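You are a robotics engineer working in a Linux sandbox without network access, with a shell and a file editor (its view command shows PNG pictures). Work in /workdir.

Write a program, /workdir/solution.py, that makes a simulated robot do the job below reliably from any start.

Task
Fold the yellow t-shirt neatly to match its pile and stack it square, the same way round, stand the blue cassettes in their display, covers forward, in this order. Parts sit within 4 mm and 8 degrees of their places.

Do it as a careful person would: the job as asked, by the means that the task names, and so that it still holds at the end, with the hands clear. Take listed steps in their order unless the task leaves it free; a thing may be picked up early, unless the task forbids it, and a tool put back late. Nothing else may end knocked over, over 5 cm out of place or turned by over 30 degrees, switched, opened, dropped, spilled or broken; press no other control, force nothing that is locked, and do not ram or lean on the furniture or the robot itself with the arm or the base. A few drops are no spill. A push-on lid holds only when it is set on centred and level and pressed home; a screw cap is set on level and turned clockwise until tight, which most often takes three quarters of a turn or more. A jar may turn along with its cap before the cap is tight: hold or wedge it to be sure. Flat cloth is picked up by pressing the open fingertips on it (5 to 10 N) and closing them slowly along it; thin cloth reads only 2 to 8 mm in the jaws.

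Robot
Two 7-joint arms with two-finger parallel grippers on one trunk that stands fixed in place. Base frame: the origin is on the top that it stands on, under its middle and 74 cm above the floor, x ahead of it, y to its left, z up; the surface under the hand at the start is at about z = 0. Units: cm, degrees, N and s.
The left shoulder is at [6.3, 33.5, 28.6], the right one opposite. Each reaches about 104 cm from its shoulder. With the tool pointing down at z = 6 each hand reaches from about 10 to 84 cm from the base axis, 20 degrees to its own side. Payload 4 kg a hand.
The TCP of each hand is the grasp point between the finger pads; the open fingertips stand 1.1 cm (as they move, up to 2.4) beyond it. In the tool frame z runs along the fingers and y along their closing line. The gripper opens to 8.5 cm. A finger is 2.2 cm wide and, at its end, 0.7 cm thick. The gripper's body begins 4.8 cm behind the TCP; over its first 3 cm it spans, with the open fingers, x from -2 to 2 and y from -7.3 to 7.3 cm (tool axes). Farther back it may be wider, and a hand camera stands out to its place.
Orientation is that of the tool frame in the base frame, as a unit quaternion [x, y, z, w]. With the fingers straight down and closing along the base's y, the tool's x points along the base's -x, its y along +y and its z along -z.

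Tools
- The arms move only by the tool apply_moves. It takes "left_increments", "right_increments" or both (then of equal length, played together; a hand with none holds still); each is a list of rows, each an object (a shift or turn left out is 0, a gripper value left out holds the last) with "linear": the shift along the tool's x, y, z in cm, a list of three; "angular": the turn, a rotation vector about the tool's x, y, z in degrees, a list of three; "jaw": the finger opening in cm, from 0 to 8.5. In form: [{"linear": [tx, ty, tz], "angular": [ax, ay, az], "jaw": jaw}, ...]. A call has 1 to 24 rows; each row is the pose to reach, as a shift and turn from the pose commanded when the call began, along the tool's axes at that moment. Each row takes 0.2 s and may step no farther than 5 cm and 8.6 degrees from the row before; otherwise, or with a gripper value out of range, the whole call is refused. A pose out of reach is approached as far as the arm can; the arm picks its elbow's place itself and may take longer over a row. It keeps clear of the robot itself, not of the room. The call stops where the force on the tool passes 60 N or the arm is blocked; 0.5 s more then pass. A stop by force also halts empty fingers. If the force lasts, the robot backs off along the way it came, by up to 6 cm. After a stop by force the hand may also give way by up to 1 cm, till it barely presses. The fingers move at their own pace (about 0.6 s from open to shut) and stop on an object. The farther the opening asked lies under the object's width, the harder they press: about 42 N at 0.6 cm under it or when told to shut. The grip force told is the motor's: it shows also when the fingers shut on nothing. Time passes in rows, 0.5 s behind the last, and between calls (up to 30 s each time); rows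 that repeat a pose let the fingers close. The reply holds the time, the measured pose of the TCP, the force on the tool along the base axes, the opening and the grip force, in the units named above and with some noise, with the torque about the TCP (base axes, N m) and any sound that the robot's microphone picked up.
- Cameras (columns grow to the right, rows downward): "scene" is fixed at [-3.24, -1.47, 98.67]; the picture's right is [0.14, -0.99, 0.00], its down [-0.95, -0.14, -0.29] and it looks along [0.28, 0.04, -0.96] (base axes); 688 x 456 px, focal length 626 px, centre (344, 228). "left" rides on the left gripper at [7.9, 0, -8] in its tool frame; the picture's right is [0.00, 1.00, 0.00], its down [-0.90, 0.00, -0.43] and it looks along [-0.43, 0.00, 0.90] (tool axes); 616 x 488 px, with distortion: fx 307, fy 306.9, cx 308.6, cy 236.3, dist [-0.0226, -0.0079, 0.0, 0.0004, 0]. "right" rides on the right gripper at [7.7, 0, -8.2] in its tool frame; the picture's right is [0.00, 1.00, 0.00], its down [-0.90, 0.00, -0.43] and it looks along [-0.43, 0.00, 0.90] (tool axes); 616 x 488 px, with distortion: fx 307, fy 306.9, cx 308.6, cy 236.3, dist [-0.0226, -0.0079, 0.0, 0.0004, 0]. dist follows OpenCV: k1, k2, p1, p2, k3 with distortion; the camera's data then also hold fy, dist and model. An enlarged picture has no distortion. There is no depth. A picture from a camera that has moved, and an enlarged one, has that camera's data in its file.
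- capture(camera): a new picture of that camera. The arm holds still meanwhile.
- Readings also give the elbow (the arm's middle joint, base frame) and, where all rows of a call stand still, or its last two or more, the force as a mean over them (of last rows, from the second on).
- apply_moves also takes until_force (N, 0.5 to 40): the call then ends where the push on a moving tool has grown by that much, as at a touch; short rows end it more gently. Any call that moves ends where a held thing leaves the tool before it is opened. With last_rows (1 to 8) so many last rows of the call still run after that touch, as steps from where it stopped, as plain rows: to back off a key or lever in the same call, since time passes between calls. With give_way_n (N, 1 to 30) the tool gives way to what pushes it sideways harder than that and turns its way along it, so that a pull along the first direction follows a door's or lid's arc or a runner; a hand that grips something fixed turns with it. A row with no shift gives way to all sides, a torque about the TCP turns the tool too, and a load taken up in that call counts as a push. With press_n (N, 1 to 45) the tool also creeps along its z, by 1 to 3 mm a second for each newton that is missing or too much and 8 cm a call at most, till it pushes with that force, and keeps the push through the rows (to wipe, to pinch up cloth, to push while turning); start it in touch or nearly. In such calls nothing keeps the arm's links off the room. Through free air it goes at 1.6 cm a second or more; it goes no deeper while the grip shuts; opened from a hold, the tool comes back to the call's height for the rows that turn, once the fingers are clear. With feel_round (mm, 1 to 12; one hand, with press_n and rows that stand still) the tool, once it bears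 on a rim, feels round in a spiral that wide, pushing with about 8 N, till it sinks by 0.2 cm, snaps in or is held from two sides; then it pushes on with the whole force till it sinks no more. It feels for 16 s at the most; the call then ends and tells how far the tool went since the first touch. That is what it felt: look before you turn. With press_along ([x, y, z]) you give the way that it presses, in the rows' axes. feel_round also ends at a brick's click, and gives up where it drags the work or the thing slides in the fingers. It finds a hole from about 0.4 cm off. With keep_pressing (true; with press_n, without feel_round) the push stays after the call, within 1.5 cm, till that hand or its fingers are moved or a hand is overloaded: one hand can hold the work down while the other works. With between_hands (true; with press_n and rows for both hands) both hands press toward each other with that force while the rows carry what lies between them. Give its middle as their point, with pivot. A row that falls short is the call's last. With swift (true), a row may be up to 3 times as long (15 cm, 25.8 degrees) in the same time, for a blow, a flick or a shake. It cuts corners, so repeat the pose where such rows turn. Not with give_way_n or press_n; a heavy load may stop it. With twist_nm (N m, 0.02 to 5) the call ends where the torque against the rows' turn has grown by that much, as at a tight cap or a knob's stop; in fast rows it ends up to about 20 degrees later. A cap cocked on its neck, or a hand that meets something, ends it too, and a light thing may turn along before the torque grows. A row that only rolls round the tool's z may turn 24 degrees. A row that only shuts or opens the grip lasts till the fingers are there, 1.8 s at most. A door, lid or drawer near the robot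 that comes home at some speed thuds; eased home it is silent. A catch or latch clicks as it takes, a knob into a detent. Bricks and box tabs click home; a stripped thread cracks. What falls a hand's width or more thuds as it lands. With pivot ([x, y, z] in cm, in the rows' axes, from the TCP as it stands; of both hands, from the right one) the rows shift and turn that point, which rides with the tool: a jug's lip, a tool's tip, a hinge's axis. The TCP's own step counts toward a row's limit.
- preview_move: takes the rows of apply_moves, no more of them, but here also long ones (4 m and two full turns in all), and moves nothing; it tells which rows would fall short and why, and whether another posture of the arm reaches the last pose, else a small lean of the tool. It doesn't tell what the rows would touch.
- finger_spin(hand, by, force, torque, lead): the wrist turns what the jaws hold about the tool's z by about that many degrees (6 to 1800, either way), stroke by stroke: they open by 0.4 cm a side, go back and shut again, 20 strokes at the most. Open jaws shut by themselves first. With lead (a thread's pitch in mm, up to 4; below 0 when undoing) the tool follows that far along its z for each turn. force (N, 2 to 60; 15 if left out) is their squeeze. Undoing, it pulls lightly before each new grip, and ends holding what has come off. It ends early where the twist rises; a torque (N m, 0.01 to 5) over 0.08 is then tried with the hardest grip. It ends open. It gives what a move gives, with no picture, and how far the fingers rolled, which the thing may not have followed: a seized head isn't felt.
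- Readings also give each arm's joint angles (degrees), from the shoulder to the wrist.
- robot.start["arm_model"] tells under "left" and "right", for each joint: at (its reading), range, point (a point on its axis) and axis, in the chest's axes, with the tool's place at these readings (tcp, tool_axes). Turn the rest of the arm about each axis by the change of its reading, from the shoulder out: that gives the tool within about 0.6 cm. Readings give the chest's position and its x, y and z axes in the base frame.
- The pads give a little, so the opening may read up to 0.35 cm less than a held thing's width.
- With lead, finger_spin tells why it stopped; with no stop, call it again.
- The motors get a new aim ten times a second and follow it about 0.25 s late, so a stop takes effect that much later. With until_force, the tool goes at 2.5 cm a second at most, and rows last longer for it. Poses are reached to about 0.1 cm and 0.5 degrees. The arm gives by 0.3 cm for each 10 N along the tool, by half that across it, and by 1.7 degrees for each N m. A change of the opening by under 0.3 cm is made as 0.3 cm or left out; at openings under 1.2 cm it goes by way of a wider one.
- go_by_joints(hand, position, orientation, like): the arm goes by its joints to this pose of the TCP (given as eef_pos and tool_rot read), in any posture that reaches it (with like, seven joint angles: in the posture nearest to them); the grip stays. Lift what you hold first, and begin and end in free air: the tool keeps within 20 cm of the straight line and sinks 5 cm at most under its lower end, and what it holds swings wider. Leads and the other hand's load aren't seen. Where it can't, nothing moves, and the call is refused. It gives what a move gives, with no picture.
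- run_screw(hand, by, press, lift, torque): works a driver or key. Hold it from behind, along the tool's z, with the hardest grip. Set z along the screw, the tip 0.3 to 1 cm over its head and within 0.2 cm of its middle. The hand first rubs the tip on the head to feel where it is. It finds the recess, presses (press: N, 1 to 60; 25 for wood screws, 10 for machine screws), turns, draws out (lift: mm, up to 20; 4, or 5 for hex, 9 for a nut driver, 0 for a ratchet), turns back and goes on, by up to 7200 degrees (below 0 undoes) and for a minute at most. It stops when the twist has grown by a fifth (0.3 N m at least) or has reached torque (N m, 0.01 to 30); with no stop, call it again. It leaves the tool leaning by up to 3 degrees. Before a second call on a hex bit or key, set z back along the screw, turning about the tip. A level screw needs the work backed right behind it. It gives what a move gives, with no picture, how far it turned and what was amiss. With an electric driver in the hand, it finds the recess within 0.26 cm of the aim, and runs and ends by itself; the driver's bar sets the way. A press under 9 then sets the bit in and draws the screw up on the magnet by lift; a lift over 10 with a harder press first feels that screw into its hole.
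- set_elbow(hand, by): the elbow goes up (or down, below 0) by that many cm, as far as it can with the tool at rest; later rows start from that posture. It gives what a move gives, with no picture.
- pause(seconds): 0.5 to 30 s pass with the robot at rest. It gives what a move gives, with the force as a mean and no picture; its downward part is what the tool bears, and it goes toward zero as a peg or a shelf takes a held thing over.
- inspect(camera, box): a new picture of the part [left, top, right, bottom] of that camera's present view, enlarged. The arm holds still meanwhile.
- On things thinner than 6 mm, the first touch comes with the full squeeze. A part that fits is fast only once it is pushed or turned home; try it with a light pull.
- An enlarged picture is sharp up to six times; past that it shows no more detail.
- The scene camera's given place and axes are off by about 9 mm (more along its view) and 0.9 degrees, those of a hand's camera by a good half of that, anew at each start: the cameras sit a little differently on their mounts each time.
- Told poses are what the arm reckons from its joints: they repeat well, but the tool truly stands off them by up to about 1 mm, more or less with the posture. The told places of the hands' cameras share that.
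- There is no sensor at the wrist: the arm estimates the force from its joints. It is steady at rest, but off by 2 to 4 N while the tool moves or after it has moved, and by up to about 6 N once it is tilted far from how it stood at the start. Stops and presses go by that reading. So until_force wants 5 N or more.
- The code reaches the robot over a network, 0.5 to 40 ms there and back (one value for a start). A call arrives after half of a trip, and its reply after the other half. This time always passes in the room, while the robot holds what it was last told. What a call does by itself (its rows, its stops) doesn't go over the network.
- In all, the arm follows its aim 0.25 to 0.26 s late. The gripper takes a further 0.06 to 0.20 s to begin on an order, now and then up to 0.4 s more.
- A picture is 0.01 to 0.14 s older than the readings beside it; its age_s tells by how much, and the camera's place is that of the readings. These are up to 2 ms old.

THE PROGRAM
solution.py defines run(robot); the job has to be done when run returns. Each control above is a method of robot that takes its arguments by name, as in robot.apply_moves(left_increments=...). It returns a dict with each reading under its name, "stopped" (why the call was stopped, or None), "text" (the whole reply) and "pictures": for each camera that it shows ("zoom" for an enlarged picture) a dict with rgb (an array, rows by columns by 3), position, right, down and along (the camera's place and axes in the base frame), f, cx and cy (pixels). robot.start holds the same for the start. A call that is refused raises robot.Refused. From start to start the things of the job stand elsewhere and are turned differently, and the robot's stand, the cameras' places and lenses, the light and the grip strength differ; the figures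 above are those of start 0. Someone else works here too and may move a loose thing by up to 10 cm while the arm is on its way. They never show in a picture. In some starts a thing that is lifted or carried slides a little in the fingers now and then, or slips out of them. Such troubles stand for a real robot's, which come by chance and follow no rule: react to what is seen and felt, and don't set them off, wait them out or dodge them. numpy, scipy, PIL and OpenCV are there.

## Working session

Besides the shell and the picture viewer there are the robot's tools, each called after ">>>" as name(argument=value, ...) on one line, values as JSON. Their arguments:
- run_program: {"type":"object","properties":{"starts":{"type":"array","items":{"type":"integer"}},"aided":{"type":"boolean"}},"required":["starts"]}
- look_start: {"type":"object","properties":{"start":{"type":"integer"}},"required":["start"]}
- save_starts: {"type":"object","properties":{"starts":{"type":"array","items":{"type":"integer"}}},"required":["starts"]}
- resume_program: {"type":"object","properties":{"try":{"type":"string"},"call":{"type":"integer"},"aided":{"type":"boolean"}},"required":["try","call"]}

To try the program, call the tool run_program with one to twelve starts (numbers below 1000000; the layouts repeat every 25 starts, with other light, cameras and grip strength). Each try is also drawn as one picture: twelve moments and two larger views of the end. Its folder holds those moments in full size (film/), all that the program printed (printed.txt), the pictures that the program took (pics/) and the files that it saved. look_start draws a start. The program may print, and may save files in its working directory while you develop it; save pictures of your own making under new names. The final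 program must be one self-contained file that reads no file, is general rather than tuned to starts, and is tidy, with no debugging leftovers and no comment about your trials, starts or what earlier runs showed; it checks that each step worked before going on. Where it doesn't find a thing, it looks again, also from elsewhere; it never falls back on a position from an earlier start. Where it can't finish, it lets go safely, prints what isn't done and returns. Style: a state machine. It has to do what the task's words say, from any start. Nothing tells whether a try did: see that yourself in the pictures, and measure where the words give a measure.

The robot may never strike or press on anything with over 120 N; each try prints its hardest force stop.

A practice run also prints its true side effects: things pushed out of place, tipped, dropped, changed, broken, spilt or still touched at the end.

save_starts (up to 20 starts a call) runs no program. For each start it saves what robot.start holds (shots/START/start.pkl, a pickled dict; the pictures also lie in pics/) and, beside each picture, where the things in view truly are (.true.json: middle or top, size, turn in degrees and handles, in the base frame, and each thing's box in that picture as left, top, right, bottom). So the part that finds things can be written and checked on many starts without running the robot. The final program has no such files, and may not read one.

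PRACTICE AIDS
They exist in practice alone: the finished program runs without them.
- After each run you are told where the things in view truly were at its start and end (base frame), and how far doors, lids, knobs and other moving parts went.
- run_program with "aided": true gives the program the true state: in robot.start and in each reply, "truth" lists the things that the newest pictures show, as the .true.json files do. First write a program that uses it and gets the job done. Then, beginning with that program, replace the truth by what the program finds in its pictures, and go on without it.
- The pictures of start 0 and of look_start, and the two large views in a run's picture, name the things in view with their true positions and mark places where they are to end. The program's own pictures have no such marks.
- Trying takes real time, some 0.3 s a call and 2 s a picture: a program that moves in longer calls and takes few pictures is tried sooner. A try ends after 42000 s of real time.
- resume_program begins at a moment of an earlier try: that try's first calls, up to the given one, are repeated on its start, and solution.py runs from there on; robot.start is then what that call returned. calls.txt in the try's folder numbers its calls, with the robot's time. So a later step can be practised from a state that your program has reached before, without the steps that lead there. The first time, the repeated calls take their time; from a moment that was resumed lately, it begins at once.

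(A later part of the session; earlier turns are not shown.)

```bash
cd /workdir/dev; cat core.py cam.py; wc -l core.py cam.py tape.py cloth.py job0.py job1.py job2.py
```

```text
"""Folds the yellow t-shirt onto its pile, then stands the blue cassettes in their display.

The job is a state machine. Every step ends in a survey with the left hand's camera, and the survey picks the next step:

    t-shirt     open -> stretch -> (turn) -> spread -> fold first side -> fold second side -> stack
    cassettes   take -> insert, one by one; a fallen one is dragged free, fetched and tipped upright first

A step that goes wrong raises Trouble; the hands then set down what they hold, and the survey begins anew.
Lengths are in cm and angles in degrees, in the base frame.
"""
import contextlib
import itertools
import math
from collections import Counter, namedtuple

import cv2
import numpy as np
from scipy.optimize import least_squares
from scipy.spatial.transform import Rotation


# ---------------------------------------------------------------- poses and arms

HANDS = ("left", "right")
SHOULDER = {"left": np.array([6.0, 33.0, 28.6]), "right": np.array([6.0, -33.0, 28.6])}
UPPER_ARM, FOREARM, WRIST_TO_TIP = 42.1, 31.4, 33.4
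TIP = 2.4                       # shut fingertips beyond the TCP
TOOL_DOWN = np.diag([1.0, -1.0, -1.0])
CAMERA = np.array([7.9, 0, 10.4])       # the left hand's camera in the frame of the fingertips
FREE_VIEW = 8                   # the middle of its view above the fingers lies so many degrees behind their line


def unit(angle):
    return np.array([math.cos(math.radians(angle)), math.sin(math.radians(angle))])


def heading(v):
    return math.degrees(math.atan2(v[1], v[0]))


def nearest_turn(angle, to, period=360):
    return to + (angle - to + period / 2) % period - period / 2


def norm(v):
    return float(np.linalg.norm(v))


def frame(place, yaw=0.0, pitch=0.0, roll=0.0):
    """A 4 x 4 pose: turned about z, then about its own y, then about its own x."""
    matrix = np.eye(4)
    matrix[:3, :3] = Rotation.from_euler("ZYX", [yaw, pitch, roll], degrees=True).as_matrix()
    matrix[:3, 3] = place
    return matrix


def shifted(change):
    """The 4 x 4 pose of a shift and a rotation vector."""
    matrix = np.eye(4)
    matrix[:3, :3] = Rotation.from_rotvec(change[3:], degrees=True).as_matrix()
    matrix[:3, 3] = change[:3]
    return matrix


def difference(a, b):
    """The shift and the rotation vector that lead from frame a to frame b, in a's axes."""
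    matrix = np.linalg.inv(a) @ b
    return np.concatenate([matrix[:3, 3], Rotation.from_matrix(matrix[:3, :3]).as_rotvec(degrees=True)])


def local(thing, points):
    """Places on the table, in the x and y of a frame."""
    return (np.asarray(points) - thing[:2, 3]) @ thing[:2, :2]


def on(thing, x, y):
    """The place on the table that has this x and y in a frame."""
    return thing[:2, 3] + thing[:2, :2] @ [x, y]


def pose(xy, z, cam, lean=(0, 0)):
    """A hand pose: the place of the shut fingertips, the heading of the camera's side of the
    hand, and the way in which the fingers lean from straight down (degrees, along x and y)."""
    return np.array([xy[0], xy[1], z, cam, lean[0], lean[1]], float)


def tool_frames(poses):
    """The TCP positions and tool axes of an array of hand poses."""
    poses = np.atleast_2d(poses)
    zero = np.zeros(len(poses))
    lean = Rotation.from_rotvec(np.column_stack([poses[:, 5], -poses[:, 4], zero]), degrees=True)
    spin = Rotation.from_rotvec(np.column_stack([zero, zero, poses[:, 3]]), degrees=True)
    axes = (lean * spin).as_matrix() @ TOOL_DOWN
    return poses[:, :3] - TIP * axes[:, :, 2], axes


def hand_frame(hand_pose):
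    """A hand pose as a frame at the fingertips: x toward the camera's side, z up the fingers."""
    matrix = frame(hand_pose[:3])
    matrix[:3, :3] = tool_frames(hand_pose)[1][0] @ TOOL_DOWN
    return matrix


def frame_pose(matrix, cam):
    """The hand pose of such a frame, with the heading nearest to `cam`."""
    along = -matrix[:3, 2]
    lean = along[:2] / max(norm(along[:2]), 1e-9) * math.degrees(math.acos(np.clip(-along[2], -1, 1)))
    upright = Rotation.from_rotvec([-lean[1], lean[0], 0], degrees=True).as_matrix() @ matrix[:3, :3]
    return pose(matrix[:2, 3], matrix[2, 3], nearest_turn(heading(upright[:, 0]), cam), lean)


def up(hand_pose, by):
    return hand_pose + [0, 0, by, 0, 0, 0]


def back(hand_pose, by):
    """The pose drawn back along the fingers."""
    return frame_pose(hand_frame(hand_pose) @ frame([0, 0, by]), hand_pose[3])


def sight(point, distance, cam, slant=0):
    """The hand pose whose camera has the point in the middle of its free view, looking down with that slant."""
    hand_pose = pose((0, 0), 0, cam, (FREE_VIEW + slant) * unit(cam))
    line = np.append(math.sin(math.radians(slant)) * unit(cam), -math.cos(math.radians(slant)))
    hand_pose[:3] = point - distance * line - hand_frame(hand_pose)[:3, :3] @ CAMERA
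    return hand_pose


def azimuth(hand, xy):
    return heading(np.asarray(xy[:2]) - SHOULDER[hand][:2])


def in_reach(hand, tips, leans):
    """Whether the elbow and the wrist stay well inside their ranges, with the elbow up."""
    angle = np.radians(np.linalg.norm(leans, axis=-1, keepdims=True))
    along = np.concatenate([np.radians(leans) * np.sinc(angle / np.pi), -np.cos(angle)], axis=-1)
    wrist = tips - WRIST_TO_TIP * along - SHOULDER[hand]
    span = np.linalg.norm(wrist, axis=-1)
    flat = np.linalg.norm(wrist[..., :2], axis=-1)
    bend = np.arccos(np.clip((span ** 2 + FOREARM ** 2 - UPPER_ARM ** 2) / (2 * span * FOREARM), -1, 1))
    slope = np.arctan2(wrist[..., 2], flat) - bend
    forearm = np.concatenate([wrist[..., :2] * (np.cos(slope) / flat)[..., None], np.sin(slope)[..., None]], axis=-1)
    return (span > 26.3) & (span < 71.5) & (flat > 16) & ((forearm * along).sum(-1) > math.cos(math.radians(108)))


def leaned(hand, poses, way=None):
    """The poses, leaned as little as the arm needs: toward or from its base, or along `way`."""
    poses = np.array(np.atleast_2d(poses))
    if way is None:
        way = poses[:, :2] - SHOULDER[hand][:2]
        way = way / np.linalg.norm(way, axis=1, keepdims=True)
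    amounts = np.array(sorted(range(-60, 61), key=abs), float)
    leans = poses[:, None, 4:] + amounts[None, :, None] * np.atleast_2d(way)[:, None, :]
    first = in_reach(hand, poses[:, None, :3], leans).argmax(axis=1)
    poses[:, 4:] = leans[np.arange(len(poses)), first]
    return poses


class Arms:
    """Moves the two hands along paths of poses given in the base frame."""

    def __init__(self, robot):
        self.robot = robot
        self.reading = dict(robot.start)
        self.at, self.tint = {}, None
        for hand in HANDS:
            self.at[hand] = pose((0, 0), 0, azimuth(hand, self.reading[hand + "_eef_pos"]))
            self.at[hand] = self.measured(hand)

    def measured(self, hand):
        matrix = frame(self.reading[hand + "_eef_pos"])
        matrix[:3, :3] = Rotation.from_quat(self.reading[hand + "_tool_rot"]).as_matrix() @ TOOL_DOWN
        return frame_pose(matrix @ frame([0, 0, -TIP]), self.at[hand][3])

    def width(self, hand):
        return self.reading[hand + "_grip_width"]

    def play(self, rows, **options):
        """Plays rows of (pose, jaw) for one hand or both. False if the move ended early."""
        count = max(len(r) for r in rows.values())
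        rows = {h: r + [(r[-1][0], None)] * (count - len(r)) for h, r in rows.items()}
        first = 0
        while first < count:
            last = first + 1
            while last < min(count, first + 24) and all(abs(r[last][0][3] - self.at[h][3]) < 150 for h, r in rows.items()):
                last += 1
            increments = {}
            for hand, r in rows.items():
                tcps, axes = tool_frames([self.at[hand]] + [p for p, _ in r[first:last]])
                shifts = (tcps[1:] - tcps[0]) @ axes[0]
                turns = Rotation.from_matrix(axes[0].T @ axes[1:]).as_rotvec(degrees=True)
                increments[hand + "_increments"] = [
                    dict(linear=s.tolist(), angular=t.tolist(), **({} if jaw is None else {"jaw": float(jaw)}))
                    for s, t, (_, jaw) in zip(shifts, turns, r[first:last])]
            self.reading.update(self.robot.apply_moves(**increments, **options))
            early = bool(self.reading["stopped"])
            for hand, r in rows.items():
                self.at[hand] = r[last - 1][0].copy()
                now = self.measured(hand)
                off, turned = norm(now[:3] - self.at[hand][:3]), norm(now[3:] - self.at[hand][3:])
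                if early or "press_n" in options or off > 0.35 or turned > 2:
                    self.at[hand] = now
                early = early or ("press_n" not in options and (off > 1.5 or turned > 6))
            if early:
                return False
            first = last
        return True

    def rows(self, paths, step=4.7, start=None):
        """Cuts the straight legs through the waypoints into rows that the hands play together."""
        legs = max(len(p) for p in paths.values())
        steps = np.broadcast_to(step, legs)
        share = np.linspace(0, 1, 13)[1:, None]
        dense, cost = {}, 0
        for hand, path in paths.items():
            points = [(start or self.at)[hand]] + list(path) + [path[-1]] * (legs - len(path))
            line = np.vstack([a + (b - a) * share for a, b in zip(points, points[1:])])
            dense[hand] = np.vstack([points[0], leaned(hand, line)])
            tcps, axes = tool_frames(dense[hand])
            shift = np.linalg.norm(np.diff(tcps, axis=0), axis=1) / np.repeat(steps, len(share))
            turn = np.degrees(Rotation.from_matrix(axes[:-1].transpose(0, 2, 1) @ axes[1:]).magnitude()) / 8.2
            cost = np.maximum(cost, np.maximum(shift, turn))
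        total = np.concatenate([[0], np.cumsum(cost + 1e-6)])
        marks = np.linspace(0, total[-1], max(1, math.ceil(total[-1])) + 1)[1:]
        return {hand: [(np.array([np.interp(m, total, column) for column in line.T]), None) for m in marks]
                for hand, line in dense.items()}

    def go(self, paths, step=4.7, jaw=None, **options):
        rows = self.rows(paths, step)
        return self.play({h: [(p, jaw) for p, _ in r] for h, r in rows.items()}, **options)

    def repost(self, hand, goal):
        """Goes to the pose by the joints, ending with the elbow up."""
        goal = leaned(hand, goal)[0]
        tcp, axes = tool_frames(goal)
        turn = azimuth(hand, goal)
        side = -1 if hand == "left" else 1
        self.reading.update(self.robot.go_by_joints(
            hand=hand, position=tcp[0].tolist(), orientation=Rotation.from_matrix(axes[0]).as_quat().tolist(),
            like=[side * turn, 20, 0, 100, 0, 60, side * (goal[3] - turn)]))
        self.at[hand] = goal
        self.at[hand] = self.measured(hand)

    def picture(self, mount):
        """A new picture from the left hand's camera."""
        reply = self.robot.capture(camera="left")
        self.reading.update(reply)
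        picture = Picture(reply["pictures"]["left"], mount, self.tint)
        self.tint = picture.tint
        return picture


# ---------------------------------------------------------------- pictures

TABLE_TINT = (-0.2, 0.08)       # log red / green and log green / blue of the table under white light
TABLE_TOP = [(x, y, 0) for x in (10, 48) for y in (-50, 50)]
FINGER_SLOPE = 0.03             # the fingers fill a hand's picture below this slope from its axis


def commonest(colours):
    """The colour round which most of these lie."""
    some = colours[::len(colours) // 600 + 1]
    near = (abs(some[:, None, :2] - some[None, :, :2]) < 0.04).all(axis=-1)
    return np.median(some[near[near.sum(axis=1).argmax()]], axis=0)


class Picture:
    """A hand camera's picture, undistorted and white-balanced. `mount` corrects the camera's told place, and `tint` is the
    colour in which this camera shows the table; without one, the picture has to show much of the table."""

    def __init__(self, data, mount, tint=None):
        self.lens = np.array([[data["f"], 0, data["cx"]], [0, data.get("fy", data["f"]), data["cy"]], [0, 0, 1.0]])
        self.rgb = cv2.undistort(np.ascontiguousarray(data["rgb"]), self.lens, np.array(data.get("dist", [0] * 5), float))
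        self.told = np.eye(4)
        self.told[:3] = np.column_stack([data["right"], data["down"], data["along"], data["position"]])
        self.place = self.told @ mount
        self.grey = cv2.cvtColor(self.rgb, cv2.COLOR_RGB2GRAY).astype(np.float32)
        self.shade = np.log(cv2.GaussianBlur(self.grey, (0, 0), 0.7) + 20)
        self.clear = np.zeros(self.grey.shape, np.uint8)
        self.clear[8:int(data["cy"] + FINGER_SLOPE * data["f"]), 12:-12] = 1
        red, green, blue = cv2.split(np.log(cv2.GaussianBlur(self.rgb, (0, 0), 0.8).astype(np.float32) + 8))
        colours = np.stack([red - green, green - blue, green], axis=-1)
        self.tint = commonest(colours[self.covered(np.eye(4), TABLE_TOP) & self.clear > 0]) if tint is None else tint
        table = ((colours - self.tint) * [-1, 1, 1] > [-0.08, -0.12, -0.75]).all(axis=-1)
        self.table_shade = np.median(self.shade[table]) if table.any() else self.tint[2]
        cast = (np.median(colours[table], axis=0) if table.mean() > 0.01 else self.tint)[:2] - TABLE_TINT
        glare = self.rgb[..., 1:].min(axis=-1) > 245
        self.red, self.warm = (np.where(glare, 0, colours[..., k] - cast[k]).astype(np.float32) for k in (0, 1))

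    def matrix(self, thing, place=None):
        return self.lens @ (np.linalg.inv(self.place if place is None else place) @ thing)[:3]

    def pixels(self, thing, points, place=None):
        """Where points given in the frame `thing` show."""
        matrix = self.matrix(thing, place)
        seen = np.asarray(points, float) @ matrix[:, :3].T + matrix[:, 3]
        return seen[..., :2] / np.maximum(seen[..., 2:], 1e-2)

    def values(self, image, thing, points):
        return cv2.remap(image, self.pixels(thing, points)[None].astype(np.float32), None, cv2.INTER_LINEAR)[0]

    def covered(self, thing, corners):
        """The mask of the convex body with these corners."""
        hull = cv2.convexHull(np.clip(self.pixels(thing, corners), -3000, 3000).round().astype(np.int32))
        return cv2.fillConvexPoly(np.zeros_like(self.clear), hull, 1)

    def on_level(self, pixel, z):
        """The point at which a pixel's ray comes to the height z."""
        ray = self.place[:3, :3] @ np.linalg.solve(self.lens, [*pixel, 1])
        return self.place[:3, 3] + ray * (z - self.place[2, 3]) / ray[2]

    def view(self, image, plane, half, cell):
        """The image laid on the x-y plane of a frame: rows go along x, columns along y."""
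        rows, columns = 2 * np.round(np.divide(half, cell)).astype(int) + 1
        cells = np.array([[0, cell, -cell * (rows // 2)], [cell, 0, -cell * (columns // 2)], [0, 0, 0], [0, 0, 1]])
        return cv2.warpPerspective(image, self.matrix(plane) @ cells, (int(columns), int(rows)),
                                   flags=cv2.INTER_LINEAR | cv2.WARP_INVERSE_MAP)


Line = namedtuple("Line", "x y z half axis sign")       # a level edge; it gets brighter along sign * axis


def rectangle(x, y, z, half_x, half_y, sign):
    """The lines of a level rectangle that is brighter (1) or darker (-1) than what lies round it."""
    return ([Line(x + side * half_x, y, z, half_y * 0.85, 0, -side * sign) for side in (-1, 1)]
            + [Line(x, y + side * half_y, z, half_x * 0.85, 1, -side * sign) for side in (-1, 1)])


def match(picture, lines, guess, half, cell):
    """The map of how well a pattern of lines fits the picture, slid up to `half` along the x and y of a guessed frame."""
    margin = np.array([max(abs(line[k]) + line.half * (line.axis != k) for line in lines) for k in (0, 1)]) + 2 * cell
    inner = np.round(np.divide(half, cell)).astype(int)
    weights = np.sqrt([line.half for line in lines])
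    slopes, score = {}, 0
    for z in {line.z for line in lines}:
        view, clear = (picture.view(image, guess @ frame([0, 0, z]), half + margin, cell)
                       for image in (picture.shade, picture.clear))
        slope = [cv2.Sobel(view, -1, axis, 1 - axis) * clear for axis in (0, 1)]
        slopes[z] = slope / np.sqrt(slope[0] ** 2 + slope[1] ** 2 + 0.3)
    for line, weight in zip(lines, weights / weights.sum()):
        count = 2 * int(line.half / cell) + 1
        mean = cv2.blur(slopes[line.z][line.axis], (1, count) if line.axis else (count, 1))
        row, column = np.array(mean.shape) // 2 - inner + np.round(np.divide(line[:2], cell)).astype(int)
        score = score + weight * np.clip(line.sign * mean[row:, column:][:2 * inner[0] + 1, :2 * inner[1] + 1], -0.2, 1)
    return score


def peaks(maps, guesses, cell, keep=1):
    """The `keep` best (score, frame) in the map of each guess, the best of all first."""
    found = []
    for score, guess in zip(maps, guesses):
        for _ in range(keep):
            peak = np.unravel_index(score.argmax(), score.shape)
            found.append((float(score[peak]), guess @ frame([*(peak - np.array(score.shape) // 2) * cell, 0])))
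            cv2.circle(score, (int(peak[1]), int(peak[0])), int(1.5 / cell), -9, -1)
    return sorted(found, key=lambda pair: -pair[0])


def search(picture, lines, guesses, half, cell=0.15, keep=1):
    return peaks((match(picture, lines, guess, half, cell) for guess in guesses), guesses, cell, keep)


def edge_samples(lines):
    """Points along the lines, each with its line's direction and the way across it to the brighter side."""
    return np.array([(line[:3] + s * np.eye(3)[1 - line.axis], np.eye(3)[1 - line.axis], line.sign * np.eye(3)[line.axis])
                     for line in lines for s in np.linspace(-line.half, line.half, 6 + int(1.5 * line.half))])


def edges_near(picture, thing, samples, reach):
    """For each sample, the picture's edge within `reach` pixels: its place, its normal, whether there is one."""
    points, along, across = samples.transpose(1, 0, 2)
    at = picture.pixels(thing, points)
    normal = (picture.pixels(thing, points + 0.1 * along) - at)[:, ::-1] * [1, -1]
    normal *= np.sign((normal * (picture.pixels(thing, points + 0.1 * across) - at)).sum(1, keepdims=True))
    normal /= np.linalg.norm(normal, axis=1, keepdims=True) + 1e-9
    steps = np.arange(-reach - 1, reach + 1.1, 0.5)
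    grid = at[:, None] + steps[:, None] * normal[:, None]
    profile = np.mean([cv2.remap(picture.grey, (grid + side * normal[:, None, ::-1] * [1, -1]).astype(np.float32), None,
                                 cv2.INTER_LINEAR) for side in (-1, 0, 1)], axis=0)
    slope = profile[:, 3:] - profile[:, :-3]
    peak = slope[:, 1:-1].argmax(axis=1) + 1
    before, top, after = (slope[np.arange(len(at)), peak + k] for k in (-1, 0, 1))
    there = (top > 0.05 * (profile.mean(axis=1) + 20)) & (top >= before) & (top >= after)
    offset = steps[peak] + 0.75 + 0.25 * (before - after) / np.minimum(before - 2 * top + after, -1e-6)
    return at + offset[:, None] * normal, normal, there & (picture.values(picture.clear, thing, points) > 0)


def fit_edges(views, thing, slack, mount_slack=np.zeros(6), reaches=(4, 3, 2, 2)):
    """Moves a thing, by about `slack` along and about its own axes, till its edges lie on those of the pictures.
    A view is a picture, the samples of the edges, and where the thing seems to be in it.
    Returns the thing's frame, the camera's mount, and the share of the samples in sight that met an edge."""
    pictures, samples, seeming = zip(*views)
    slack = np.concatenate([slack, mount_slack])
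    free = np.flatnonzero(slack)
    mount = np.linalg.inv(pictures[0].told) @ pictures[0].place
    values = np.zeros(len(free))

    def solution(values):
        change = np.zeros(12)
        change[free] = values * slack[free]
        return thing @ shifted(change[:6]), mount @ shifted(change[6:])

    def misses(values):
        moved, mounted = solution(values)
        return np.concatenate([((p.pixels(moved, s[there, 0], p.told @ mounted) - at[there]) * normal[there]).sum(1)
                               for p, s, (at, normal, there) in zip(pictures, samples, edges)] + [0.3 * values])

    for reach in reaches:
        edges = [edges_near(*view, reach) for view in zip(pictures, seeming, samples)]
        values = least_squares(misses, values, loss="soft_l1" if reach == reaches[0] else "cauchy",
                               f_scale=0.5, max_nfev=15).x
        moved, mounted = solution(values)
        seeming = [p.place @ np.linalg.inv(p.told @ mounted) @ moved for p in pictures]
    in_sight = sum(p.values(p.clear, where, s[:, 0]).sum() for p, where, s in zip(pictures, seeming, samples))
    return moved, mounted, (abs(misses(values)[:-len(free)]) < 0.9).sum() / max(in_sight, 12)


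def fit(picture, samples, thing, slack, reaches=(4, 3, 2, 2)):
    """The same in one picture: the thing's frame and the share met."""
    return fit_edges([(picture, samples, thing)], thing, slack, reaches=reaches)[::2]
  250 core.py
  170 cam.py
  210 tape.py
  172 cloth.py
  141 job0.py
  336 job1.py
  242 job2.py
 1521 total
```

```bash
cd /workdir/dev; cat job0.py job1.py
```

```text
# ---------------------------------------------------------------- the job

class Trouble(Exception):
    """A step did not work; the state machine lets go and looks again."""


NOTHING_TO_MEASURE = (ValueError, IndexError, cv2.error)        # raised by a fit that has no points
MOST_VISITS = 24                # to one state, before the job is given up
ASIDE = {"left": pose((26, 56), 36, 0), "right": pose((40, -52), 28, -30)}      # while the other hand works alone
FREE_SPOTS = [(37, 1), (37, 7), (37, 13)]       # bare table beside the display
TIPPING = frame([41, 8, 0], 70)                 # where a fallen cassette is tipped upright
FALLEN_VIEWS = [(-90, 0), (-90, 30), (-180, 27)]
CALIBRATION_VIEWS = [(0, 23, -180, 15), (-6, 24, -200, 0), (-7, 24, -90, 0), (0, 22, -90, 25), (9, 23, -90, 0), (4, 21, -30, 0)]
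WAITING = pose((30, -20), 24, 60)       # the right hand while the left one looks at the shirt
SHIRT_VIEWS = [((37, 16, 0), 52, 0, 2), ((16, 16, 0), 55, 0, -20), ((48, 16, 0), 50, 0, 12)]
PILE_VIEWS = [(29, 55), (40, 55), (18, 55), (29, 42)]
HOLDING = {"left": pose((40, 36), 45, -20), "right": pose((42, 8), 45, -35)}        # with the shirt hanging from it
TABLE_MAP = (29, 16, 0.4), (34, 56)
WORK_AREA = (29.5, 17, 0.4), (19.5, 24)         # where both hands can pinch cloth
SPREAD = frame([12, 11.5, 0], 10)               # the spread shirt
STRIP = frame([30.5, 37, 0], -90)               # the shirt while its sides are folded
FOLDED_WIDTH, FOLDED_LENGTH = 17.5, 22.2        # between the folds; a packet settles a little larger
ARM_ROOM = 15.5                 # kept between the right wrist and the left shoulder
LAST_X = 49.3                   # the farthest that fingers can press on the table
STAND_VIEWS = [(30, -19), (30, -4), (30, -34), (14, -19), (44, -19), (37, 10)]


class Job:
    """The state machine. Each state is a method that returns the next state, or None at the end."""

    def __init__(self, robot):
        self.robot, self.arms = robot, Arms(robot)
        self.mount, self.worker = np.eye(4), "left"
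        self.stand, self.filled, self.seated = frame([*STAND_VIEWS[0], 0]), [], set()
        self.cassette = self.held = self.fallen = self.place = None
        self.pile = self.cloth = self.panel = self.face = None
        self.ends, self.diagonal, self.by_cuffs = [], False, False
        self.pictures, self.spreadings, self.survey = [], 0, self.survey_pile
        self.free_spots, self.blocked, self.missed = itertools.cycle(FREE_SPOTS), 0, []
        self.visits = Counter()
        self.undone = ["the t-shirt is not stacked", "the cassettes are not all in the display"]
        self.recovery = self.prepare

    def run(self):
        troubles = (Trouble, self.robot.Refused) + NOTHING_TO_MEASURE
        state = self.prepare
        while state and self.visits[state.__name__] < MOST_VISITS:
            self.visits[state.__name__] += 1
            note('STATE', state.__name__)
            try:
                state = state()
            except troubles as trouble:
                print(f"{state.__name__}: {trouble}")
                note('TROUBLE', trouble, '' if isinstance(trouble, Trouble) else __import__('traceback').format_exc())
                state = self.recovery
        if state:
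            with contextlib.suppress(*troubles):
                self.recovery()
        with contextlib.suppress(*troubles):
            self.clear_hands()
        print("Not done: " + "; ".join(self.undone) if self.undone else "Done.")

    # ---- shared steps

    def move(self, paths, step=4.7, **options):
        if not self.arms.go(paths, step, **options):
            raise Trouble(self.arms.reading["stopped"] or "a hand fell short of its goal")

    def use(self, hand):
        """Makes this the working hand, once the other one is out of its way."""
        if hand != self.worker:
            self.reach(up(self.at(), max(0, 22 - self.at()[2])), ASIDE[self.worker])
            self.worker = hand

    def at(self):
        return self.arms.at[self.worker]

    def hand(self):
        return hand_frame(self.arms.measured(self.worker))

    def reach(self, *path, **options):
        self.move({self.worker: list(path)}, **options)

    def touch(self, goal, force=6, step=0.5):
        """Moves the working hand toward the goal till it touches something. True if it did."""
        return not self.arms.go({self.worker: [goal]}, step, until_force=force)

    def jaw(self, opening):
        self.arms.play({self.worker: [(self.at(), opening)] * 2})
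        return self.arms.width(self.worker)

    def travel(self, goal, height, **options):
        """Takes the working hand to the goal, crossing over at `height` or above."""
        self.reach(up(self.at(), max(0, height - self.at()[2])), up(goal, max(0, height - goal[2])), goal, **options)

    def look(self, point, distance, cam, slant=0):
        self.use("left")
        if self.at()[2] < 14:
            self.reach(up(self.at(), 16 - self.at()[2]))
        self.arms.go({"left": [sight(np.array(point, float), distance, cam, slant)]}, jaw=8.5)
        return self.arms.picture(self.mount)

    # ---- getting ready

    def square_up(self):
        """Brings both arms into the posture with the elbow up."""
        waiting = [("right", ASIDE["right"]), ("left", pose((30, 10), 32, -30))]
        for hand, goal in waiting:
            try:
                self.arms.repost(hand, goal)
            except self.robot.Refused:
                if len(waiting) < 4:
                    waiting.append((hand, goal))

    def prepare(self):
        self.square_up()
        self.calibrate()
        self.recovery = self.let_go
        return self.survey_pile

    def calibrate(self):
        """Finds the stand, and from views of it from several sides how the left camera truly sits."""
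        samples = edge_samples(stand_lines([]))
        for x, y in STAND_VIEWS:
            picture = self.look((x, y, 6), 34, -90)
            first = find_stand(picture, [], (-1.5, 0, 1.5))
            if first is None:
                continue
            views = [(picture, samples, first)]
            for aside, distance, cam, slant in CALIBRATION_VIEWS:
                picture = self.look((*first[:2, 3] + aside * unit(cam + 90), 5.5), distance, cam, slant)
                views.append((picture, samples, find_stand(picture, [], (-1.5, 0, 1.5))))
            views = [view for view in views if view[2] is not None]
            stand, mount, met = fit_edges(views, levelled(first), [2, 2, 0, 0, 0, 3], np.ones(6))
            note('calibrated', len(views), met, difference(np.eye(4), mount), difference(np.eye(4), stand))
            if len(views) > 3 and met > 0.75:
                self.stand, self.mount = stand, mount
                return
        print("The camera could not be calibrated; its told place is used.")
    # ---- handling cloth

    def holds_cloth(self, hand):
        return LAYERS[1] < self.arms.width(hand) < 2.2

    def half_span(self):
        return norm(self.arms.at["left"][:2] - self.arms.at["right"][:2]) / 2

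    def check_hold(self, hands):
        if not all(self.holds_cloth(hand) for hand in hands):
            raise Trouble("a hand does not hold the cloth")

    def pinch(self, goals, opening=4, layers=1):
        """Presses the open fingertips on the cloth and shuts them along it. A hand that catches too few layers
        tries again, wider. Returns how deep a pleat the fingers have gathered."""
        goals = {hand: leaned(hand, goal, unit(goal[3]))[0] for hand, goal in goals.items()}
        ways = {}
        for hand, goal in goals.items():
            risen, lead = up(self.arms.at[hand], max(0, 18 - self.arms.at[hand][2])), 0.7 if hand == "left" else 0.15
            ways[hand] = [risen, risen + (up(goal, 17) - risen) * np.repeat([lead, 0.7], 3), up(goal, 17), up(goal, hover(opening))]
        self.move(ways, jaw=opening)
        short = list(goals)
        for jaw, force in ((opening, 7), (opening + 0.8, 9.5), (opening + 1.4, 6)):
            if jaw > opening:
                self.arms.play({hand: [(up(goals[hand], hover(jaw)), jaw)] * 4 for hand in short})
            jaws = [None] * 7 + list(np.arange(jaw - 1.1, 0.5, -1.05)) + [0, 0]
            self.arms.play({hand: [(self.arms.at[hand], width) for width in jaws] for hand in short}, press_n=force)
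            if layers > 1:
                self.arms.play({hand: [(up(goals[hand], 1.2), 0)] * 2 for hand in short})
            note('layers', layers, jaw, [self.arms.width(hand) for hand in goals])
            short = [hand for hand in short if not LAYERS[layers] < self.arms.width(hand) < 2.2]
            if not short:
                break
        self.check_hold(goals)
        return jaw / 2

    def carry(self, *stops, **options):
        self.move(paths(*stops), **options)
        self.check_hold(stops[0])

    def tauten(self, stop):
        """Draws the hands apart till the cloth is taut, at most to that stop. Returns the half span."""
        taut = not self.arms.go(paths(stop), 0.3, until_force=5)
        self.check_hold(HANDS)
        note('span', 2 * self.half_span(), taut)
        return self.half_span() - 0.7 * taut

    def lay(self, *stops, step=3.6, onward=(0, 0)):
        """Trails the cloth along the stops and lets go at the last one.
        The open fingers go `onward` as they rise, which brushes the pinched edge flat."""
        rows = self.arms.rows(paths(*stops), step)
        ends = {hand: row[-1][0] for hand, row in rows.items()}
        brushed = {hand: end + [*onward, 1.5, 0, 0, 0] for hand, end in ends.items()}
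        away = self.arms.rows({hand: [stop, up(stop, 6)] for hand, stop in brushed.items()}, [1.8, 3.5], ends)
        if not self.arms.play({hand: rows[hand] + [(end, None), (end, 2.5)] + away[hand] for hand, end in ends.items()}):
            raise Trouble(self.arms.reading["stopped"] or "a hand fell short of its goal")

    def withdraw(self):
        """Takes the right hand out of the view, while the left one rises."""
        left, right = (self.arms.at[hand] for hand in HANDS)
        self.arms.go({"left": [up(left, max(0, 22 - left[2])), pose(0.5 * (left[:2] + (34, 24)), max(left[2], 34), left[3] / 2)],
                      "right": [up(right, max(0, 20 - right[2])), WAITING]}, jaw=4)

    def trailing(self, hand, end):
        """The stops at which one hand lets the shirt hang free, and then trails it out with its lowest corner last."""
        at = self.arms.at[hand]
        return [{hand: stop} for stop in (up(at, max(0, 40 - at[2])), pose((46, 33), 56, -20), pose(end[:2], end[2], -35))]

    def lay_out(self, hand):
        """Lays the shirt that hangs from one hand out on the table."""
        self.ends, self.diagonal, self.survey = [], False, self.survey_shirt
        self.lay(*self.trailing(hand, (21, 5, 4)))
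        self.ends = [self.arms.at[hand][:2]]

    def see_shirt(self, extent=TABLE_MAP):
        """Maps the shirt on the table, from as many views as that takes."""
        pictures, cloth = [], None
        pile = [(x, y, z) for x in (-1.5, self.pile.length + 1.5) for y in (-11, 11) for z in (0, PILE_TOP + 0.5)]
        for view in SHIRT_VIEWS:
            picture = self.look(*view)
            picture.clear &= 1 - picture.covered(self.pile.frame, pile)
            pictures.append(picture)
            cloth = see_cloth(pictures, *extent)
            if cloth and cloth.whole:
                break
        if cloth is None:
            raise Trouble("the t-shirt is not to be seen")
        self.pictures, self.cloth = pictures, cloth
        return cloth

    def see_pile(self, height):
        """Maps the pile from straight above its middle."""
        for place in ([] if self.pile is None else [on(self.pile.frame, self.pile.length / 2, 0)]) + PILE_VIEWS:
            for _ in range(3):
                cloth = see_cloth([self.look((*place, height), 48, 0)], (*place, height), (20, 18))
                if cloth is None:
                    break
                middle = (cloth.outline.min(axis=0) + cloth.outline.max(axis=0)) / 2
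                if cloth.whole and norm(middle - place) < 4 and find_packet(cloth):
                    return cloth
                place = middle
        raise Trouble("the pile is not to be seen")

    def let_go(self):
        """After a trouble: takes each hand to its own side, lays down what is still held, and looks again."""
        self.recovery, at = self.let_fall, self.arms.at
        holding = [hand for hand in HANDS if self.holds_cloth(hand) and at[hand][2] > 4]
        holding = holding[:1] if at["right"][1] > 25 else holding[-1:]
        self.arms.play({hand: [(at[hand], None if hand in holding else 4)] * 2 for hand in HANDS})
        self.arms.go({hand: [up(at[hand], np.clip(20 - at[hand][2], 0, 10)), (HOLDING if hand in holding else ASIDE)[hand]]
                      for hand in HANDS})
        for hand in holding:
            self.lay_out(hand)
        self.recovery = self.let_go
        return self.survey

    def let_fall(self):
        """When the shirt cannot be laid out: opens both hands where they are, and starts from a fresh posture."""
        self.recovery = self.let_go
        self.arms.play({hand: [(self.arms.at[hand], 4)] * 2 for hand in HANDS})
        self.square_up()
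        return self.survey_shirt

    # ---- the t-shirt

    def survey_pile(self):
        self.pile = find_packet(self.see_pile(PILE_TOP - 1.5))
        note('pile', difference(np.eye(4), self.pile.frame)[[0, 1, 5]], np.array(self.pile[1:]))
        return self.survey_shirt

    def survey_shirt(self):
        """Sees how far the shirt is spread, and picks the step that takes it further."""
        self.survey = self.survey_shirt
        self.withdraw()
        cloth = self.see_shirt()
        self.panel = body = fit_panel(cloth, heading(SPREAD[:2, 0]), 21)
        note('body', difference(np.eye(4), body.frame)[[0, 1, 5]], np.array(body[1:]), area(within(body.frame, cloth.printed, 18, 37, 10)))
        straight = (abs(body.width - BODY_WIDTH) < 2 and body.flaw < 1.5
                    and (abs(difference(SPREAD, body.frame)) < [6, 7, 1, 1, 1, 20]).all())
        leeway = 0.5 * self.visits["take_cuffs"]
        if straight and body.length > BODY_LENGTH - 2.5 - leeway and body.width > BODY_WIDTH - 0.9 - leeway:
            self.face = area(within(body.frame, cloth.printed, 18, 37, 10)) > 20
            if self.face:
                return self.fold_first_side
        elif straight and body.length > BODY_LENGTH - 7:
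            return self.take_cuffs
        else:
            self.panel = find_hem(cloth, self.ends)
            self.face = self.panel and face_up(cloth, self.panel.frame)
        if self.panel and self.spreadings < 3:
            note('panel', self.face, difference(np.eye(4), self.panel.frame)[[0, 1, 5]], self.panel.width)
            if self.hem_grips(self.face):
                return self.spread_shirt
            if self.hem_grips(not self.face):
                return self.turn_shirt
        return self.open_shirt

    def begin_opening(self, by_cuffs):
        """Forgets how the shirt was last laid down. Returns the part of it that both hands reach."""
        self.ends, self.diagonal, self.by_cuffs, self.spreadings = [], False, by_cuffs, 0
        cloth = see_cloth(self.pictures, *WORK_AREA)
        if cloth is None:
            raise Trouble("the t-shirt is out of reach")
        return cloth

    def take_cuffs(self):
        """Takes a shirt that lies spread, but rolled or creased, by the corners that jut out at its sides."""
        found = some_corners(self.begin_opening(True))
        self.pinch({hand: corner_grip(hand, max(found, key=lambda corner: side * local(self.panel.frame, corner.place)[1]))
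                    for hand, side in zip(HANDS, (1, -1))})
        return self.stretch_shirt

    def open_shirt(self):
        """Takes the shirt by two far corners. The cuffs are the corners of the heap that lie farthest apart. Failing that,
        any corner and the one that hangs lowest from it span a diagonal; and when the shirt has hung from that,
        the cuffs are the corner that hung lowest and the end farther from it."""
        ends, diagonal, fresh = self.ends, self.diagonal, not self.visits["stretch_shirt"]
        cloth = self.begin_opening(fresh or diagonal)
        first = min(far_pair(cloth), key=lambda corner: corner.place[1]) if fresh else lowest_corner(cloth, ends)
        note('open', fresh, diagonal, first.place, ends)
        grips = {"right": corner_grip("right", first)}
        if diagonal:
            end = max(ends, key=lambda place: norm(place - first.place))
            second = min(some_corners(cloth), key=lambda corner: norm(corner.place - end) + 0.03 * corner.angle)
        else:
            self.reach(ASIDE["left"])
            self.pinch(grips)
            drag = [{"right": pose(first.place, 4, grips["right"][3])}, {"right": pose((38, 0), 9, -50)}]
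            self.carry(*(drag if fresh else self.trailing("right", (18, 0, 28))), step=3.5)
            second, grips = lowest_corner(self.see_shirt(WORK_AREA), [self.arms.at["right"][:2]]), {}
        note('second', second.place)
        self.pinch(grips | {"left": corner_grip("left", second)})
        return self.stretch_shirt

    def stretch_shirt(self):
        """Stretches the shirt between the hands and lays it down: by its cuffs so that it bares its hem,
        by a diagonal so that both ends stay on the table."""
        middle, line = np.array([30, 5]), 165
        self.carry({"left": up(self.arms.at["left"], 12), "right": pose((42, 0), 14, -35)},
                   both(middle, line, np.clip(self.half_span() + 2, 14, 20), 32))
        half = self.tauten(both(middle, line, 24.3, 32))
        if self.by_cuffs:
            way = [(middle + far * unit(73), span, z) for far, span, z in ((8, half, 25), (18, half - 2.3, 16), (26, 19, 8), (30, 16, 2.5))]
        else:
            way = [((31, 13), 20, 25), ((33, 22), 17, 16), ((34, 29.5), 14.5, 8), ((34, 34.5), 13, 2.5)]
        stops = [both(place, line, min(half, span), z) for place, span, z in way]
        self.lay(*stops)
        self.ends, self.diagonal = [stop[:2] for stop in stops[-1].values()], not self.by_cuffs and half > 19
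        return self.survey_shirt

    def hem_grips(self, face):
        """The middle, line and half span of the grips on the hem of a shirt with that face on top, such that spreading
        it brings the print on top; None if they are out of reach."""
        hem, half = self.panel.frame, self.panel.width / 2 - 0.8
        line = nearest_turn(heading(hem[:2, 0]) + (90 if face else -90), 80)
        places = np.array([on(hem, 0.8, y) for y in np.linspace(-half, half, 60)])
        places = places[(places[:, 0] < LAST_X) & (np.linalg.norm(places - SHOULDER["left"][:2], axis=1) > 8)]
        if len(places) < 50 or not -35 < line < 195 or places[:, 1].min() < -7 or hem[1, 3] > 25:
            return None
        middle, half = places.mean(axis=0), norm(places[-1] - places[0]) / 2
        return (middle, line, half) if norm(middle - half * unit(line) - SHOULDER["left"][:2]) > 18 else None

    def lift_hem(self, face):
        """Lifts the shirt by the corners of its hem and draws the hem straight. Returns its line and half span."""
        middle, line, half = self.hem_grips(face)
        self.ends, self.diagonal = [], False
        self.pinch(face_to_face(middle, line, half, 0))
        middle, slack = np.clip(on(self.panel.frame, 6, 0), (22, 10), (48, 24)), (BODY_WIDTH - 1 - self.panel.width) / 2
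        self.carry(face_to_face(middle, line, half, 22))
        return line, self.tauten(face_to_face(middle, line, half + min(slack, 1.2), 22)) if slack > 0.4 else half

    def turn_shirt(self):
        """Lays the shirt across the table, where either hand reaches either corner of its hem."""
        (line, half), across = self.lift_hem(not self.face), 170
        self.carry(face_to_face((36, 20), (line + across) / 2, half, 40), face_to_face((36, 31), across - 5, half, 41))
        self.lay(*(face_to_face(place, across, half - slack, z, (0, -lean))
                   for place, slack, z, lean in (((35, 29), 0, 29, 0), ((32.5, 10), 0, 5, 15), ((32, 5), 0.5, 0.8, 22))),
                 onward=(0, -2))
        return self.survey_shirt

    def spread_shirt(self):
        """Drags the shirt in over the table's edge by its hem, with the print on top."""
        self.spreadings += 1
        (line, half), square = self.lift_hem(self.face), heading(SPREAD[:2, 1])
        self.carry(face_to_face((39, 17), 0.65 * line + 0.35 * square, half, 38),
                   face_to_face((45, 19), 0.3 * line + 0.7 * square, half, 42),
                   *(face_to_face((x, 18), 92, half, z) for x, z in ((55, 40), (58, 22))))
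        self.lay(*(face_to_face(on(SPREAD, way, 0), square, half - slack, z, (-lean, 0))
                   for way, slack, z, lean in ((36, 0, 6, 0), (12, 0, 3, 0), (2, 0, 2, 22), (0, 0.5, 0.8, 26))),
                 onward=-3 * SPREAD[:2, 0])
        return self.survey_shirt

    def fold_first_side(self):
        """Lifts the shirt along the line of its right fold, and drags it in over the table's edge with that side under.
        The pleat at the shoulder settles farther out than the one at the hem, so it is pinched farther in."""
        body = self.panel.frame
        shoulder = min(38.6, (LAST_X - 1 - on(body, 0, -7.1)[0]) / body[0, 0])
        fold, half = fold_line(on(body, 2.6, -8.3), on(body, shoulder, -7.1))
        line, y = heading(fold[:2, 0]) + 180, STRIP[1, 3] - 2.6 - half
        self.pinch(face_to_face(on(fold, 0, 0), line, half, 0), 5, 2)
        self.carry(face_to_face(on(fold, 0, 7), line, half, 14), face_to_face(on(fold, 3, 14), line - 5, half, 30),
                   face_to_face((48, y), 125, half, 31), face_to_face((57, y), 90, half, 29), face_to_face((57, y), 90, half, 19))
        self.lay(*(face_to_face((x, y), 90, half - slack, z, (-lean, 0))
                   for x, slack, z, lean in ((46, 0, 16, 0), (38, 0, 11, 0), (27.3, 0, 4, 20), (23.3, 0.3, 0.8, 28))),
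                 onward=(-3, 0))
        return self.survey_strip

    def survey_strip(self):
        """Measures the shirt after a fold along its length, and picks the next fold if this one is sound."""
        self.survey = self.survey_strip
        self.withdraw()
        cloth = self.see_shirt()
        strip = fit_panel(cloth, heading(STRIP[:2, 0]), 20)
        narrow = strip.width < FOLDED_WIDTH + 3
        self.panel = strip = fit_panel(cloth, heading(STRIP[:2, 0]), 39) if narrow else strip
        right, left = np.percentile(local(strip.frame, cloth.outline)[:, 1], (0, 100)) * [-1, 1] - strip.width / 2
        note('strip', difference(np.eye(4), strip.frame)[[0, 1, 5]], np.array([*strip[1:], right, left]),
             np.median(local(strip.frame, cloth.printed), axis=0), sides(cloth, strip.frame, [3, 12, 22, 32, 38]).round(1).tolist())
        if (max(strip.flaw, max(right, left) if narrow else right - 1) > 2.5 or abs(strip.length - BODY_LENGTH) > 3
                or not FOLDED_WIDTH - 2.5 < strip.width < BODY_WIDTH - 4):
            return self.open_shirt
        return self.stack_shirt if narrow else self.fold_second_side

    def fold_second_side(self):
        """Lifts the shirt along the line of its left fold, measured from the first, and lays it back with that side under."""
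        strip = self.panel.frame
        hem, shoulder = (np.median(sides(self.cloth, strip, np.arange(5) + begin)[0]) for begin in (3, 33))
        fold, half = fold_line(on(strip, 2.6, hem + FOLDED_WIDTH), on(strip, 39, shoulder + FOLDED_WIDTH - 1.3))
        line, outward = heading(fold[:2, 0]) + 180, fold[:2, 1]
        self.pinch(face_to_face(on(fold, 0, 0), line, half, 0), 5, 2)
        self.lay(*(face_to_face(on(fold, 0, way), line, half - slack, z, lean * outward) for way, slack, z, lean in (
            (-4, 0, 7, 0), (-13, 0, 14, 0), (-17, 0, 14.5, 0), (-12, 0, 11.5, 0), (-5, 0, 5, 20), (0.3, 0.3, 1, 28))),
            step=3, onward=3 * outward)
        return self.survey_strip

    def stack_shirt(self):
        """Lifts the strip across its middle, so that it doubles, and lays it on the pile with the collar on top."""
        self.pile = find_packet(self.see_pile(PILE_TOP - 1.5))
        cross = self.panel.frame @ frame([self.panel.length - FOLDED_LENGTH, 0, 0])
        half, cams, inward = max(6.4, self.panel.width / 2 - 2), (-180, -180), (0, 22)
        line, pile = nearest_turn(heading(cross[:2, 0]) - 90, 180), self.pile.frame
        across, away = nearest_turn(heading(pile[:2, 0]) - 90, 90), -pile[:2, 0]
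        pleat = self.pinch(both(on(cross, 0, 0), line, half, 0, cams, inward=(0, 17)), 7, 4)
        self.carry(both(on(cross, 0, 0), line, half, 14, cams, inward=(0, 17)),
                   both(on(cross, -6, 0), line - 5, half, 30, cams, inward=(0, 17)),
                   both((28, 42), (line + across) / 2, half, 31, cams, (-12, 0), (0, 18)),
                   both(on(pile, 24.5, 0), across, half, 29, cams, -27 * away, inward))
        self.survey = self.survey_stack
        right_wrist = on(pile, pleat, half + WRIST_TO_TIP * math.sin(math.radians(inward[1])))
        tilt = np.clip(math.degrees((right_wrist[0] - SHOULDER["left"][0] - ARM_ROOM) / WRIST_TO_TIP), 0, 30)
        self.lay(*(both(on(pile, way, 0), across, half, PILE_TOP + z, cams, lean * away, inward) for way, z, lean in (
            (24, FOLDED_LENGTH + 1.2 - pleat, -27), (pleat + 11.2, 11.5, tilt / 3 - 13), (pleat + 3.2, 4.4, tilt - 10),
            (pleat + 0.4, 1.7, tilt))), step=3, onward=(pleat + 1) * away)
        return self.survey_stack

    def survey_stack(self):
        """Checks that the stack keeps to the outline that the pile had, with the print in the middle."""
        self.withdraw()
        cloth = self.see_pile(PILE_TOP + 0.8)
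        middle = self.pile.frame @ frame([self.pile.length / 2, 0, 0])
        beyond = abs(local(middle, cloth.outline)).max(axis=0) - np.array([self.pile.length, self.pile.width]) / 2
        along, across = np.median(local(middle, cloth.printed), axis=0)
        note('stack', np.percentile(local(middle, cloth.outline), (0, 100), axis=0).T.ravel(), beyond, along, across)
        if beyond.max() > 2.7 or along > -4 or abs(across) > 2.5:
            return self.unstack_shirt
        self.undone.pop(0)
        self.square_up()
        self.recovery = self.put_down
        return self.survey_cassettes

    def unstack_shirt(self):
        """Takes the shirt off the pile again, by its shoulder."""
        self.square_up()
        self.pinch({"left": pose(on(self.pile.frame, self.pile.length - 6, 5), PILE_TOP + 1.5, 0)})
        self.lay_out("left")
        return self.survey_shirt
```

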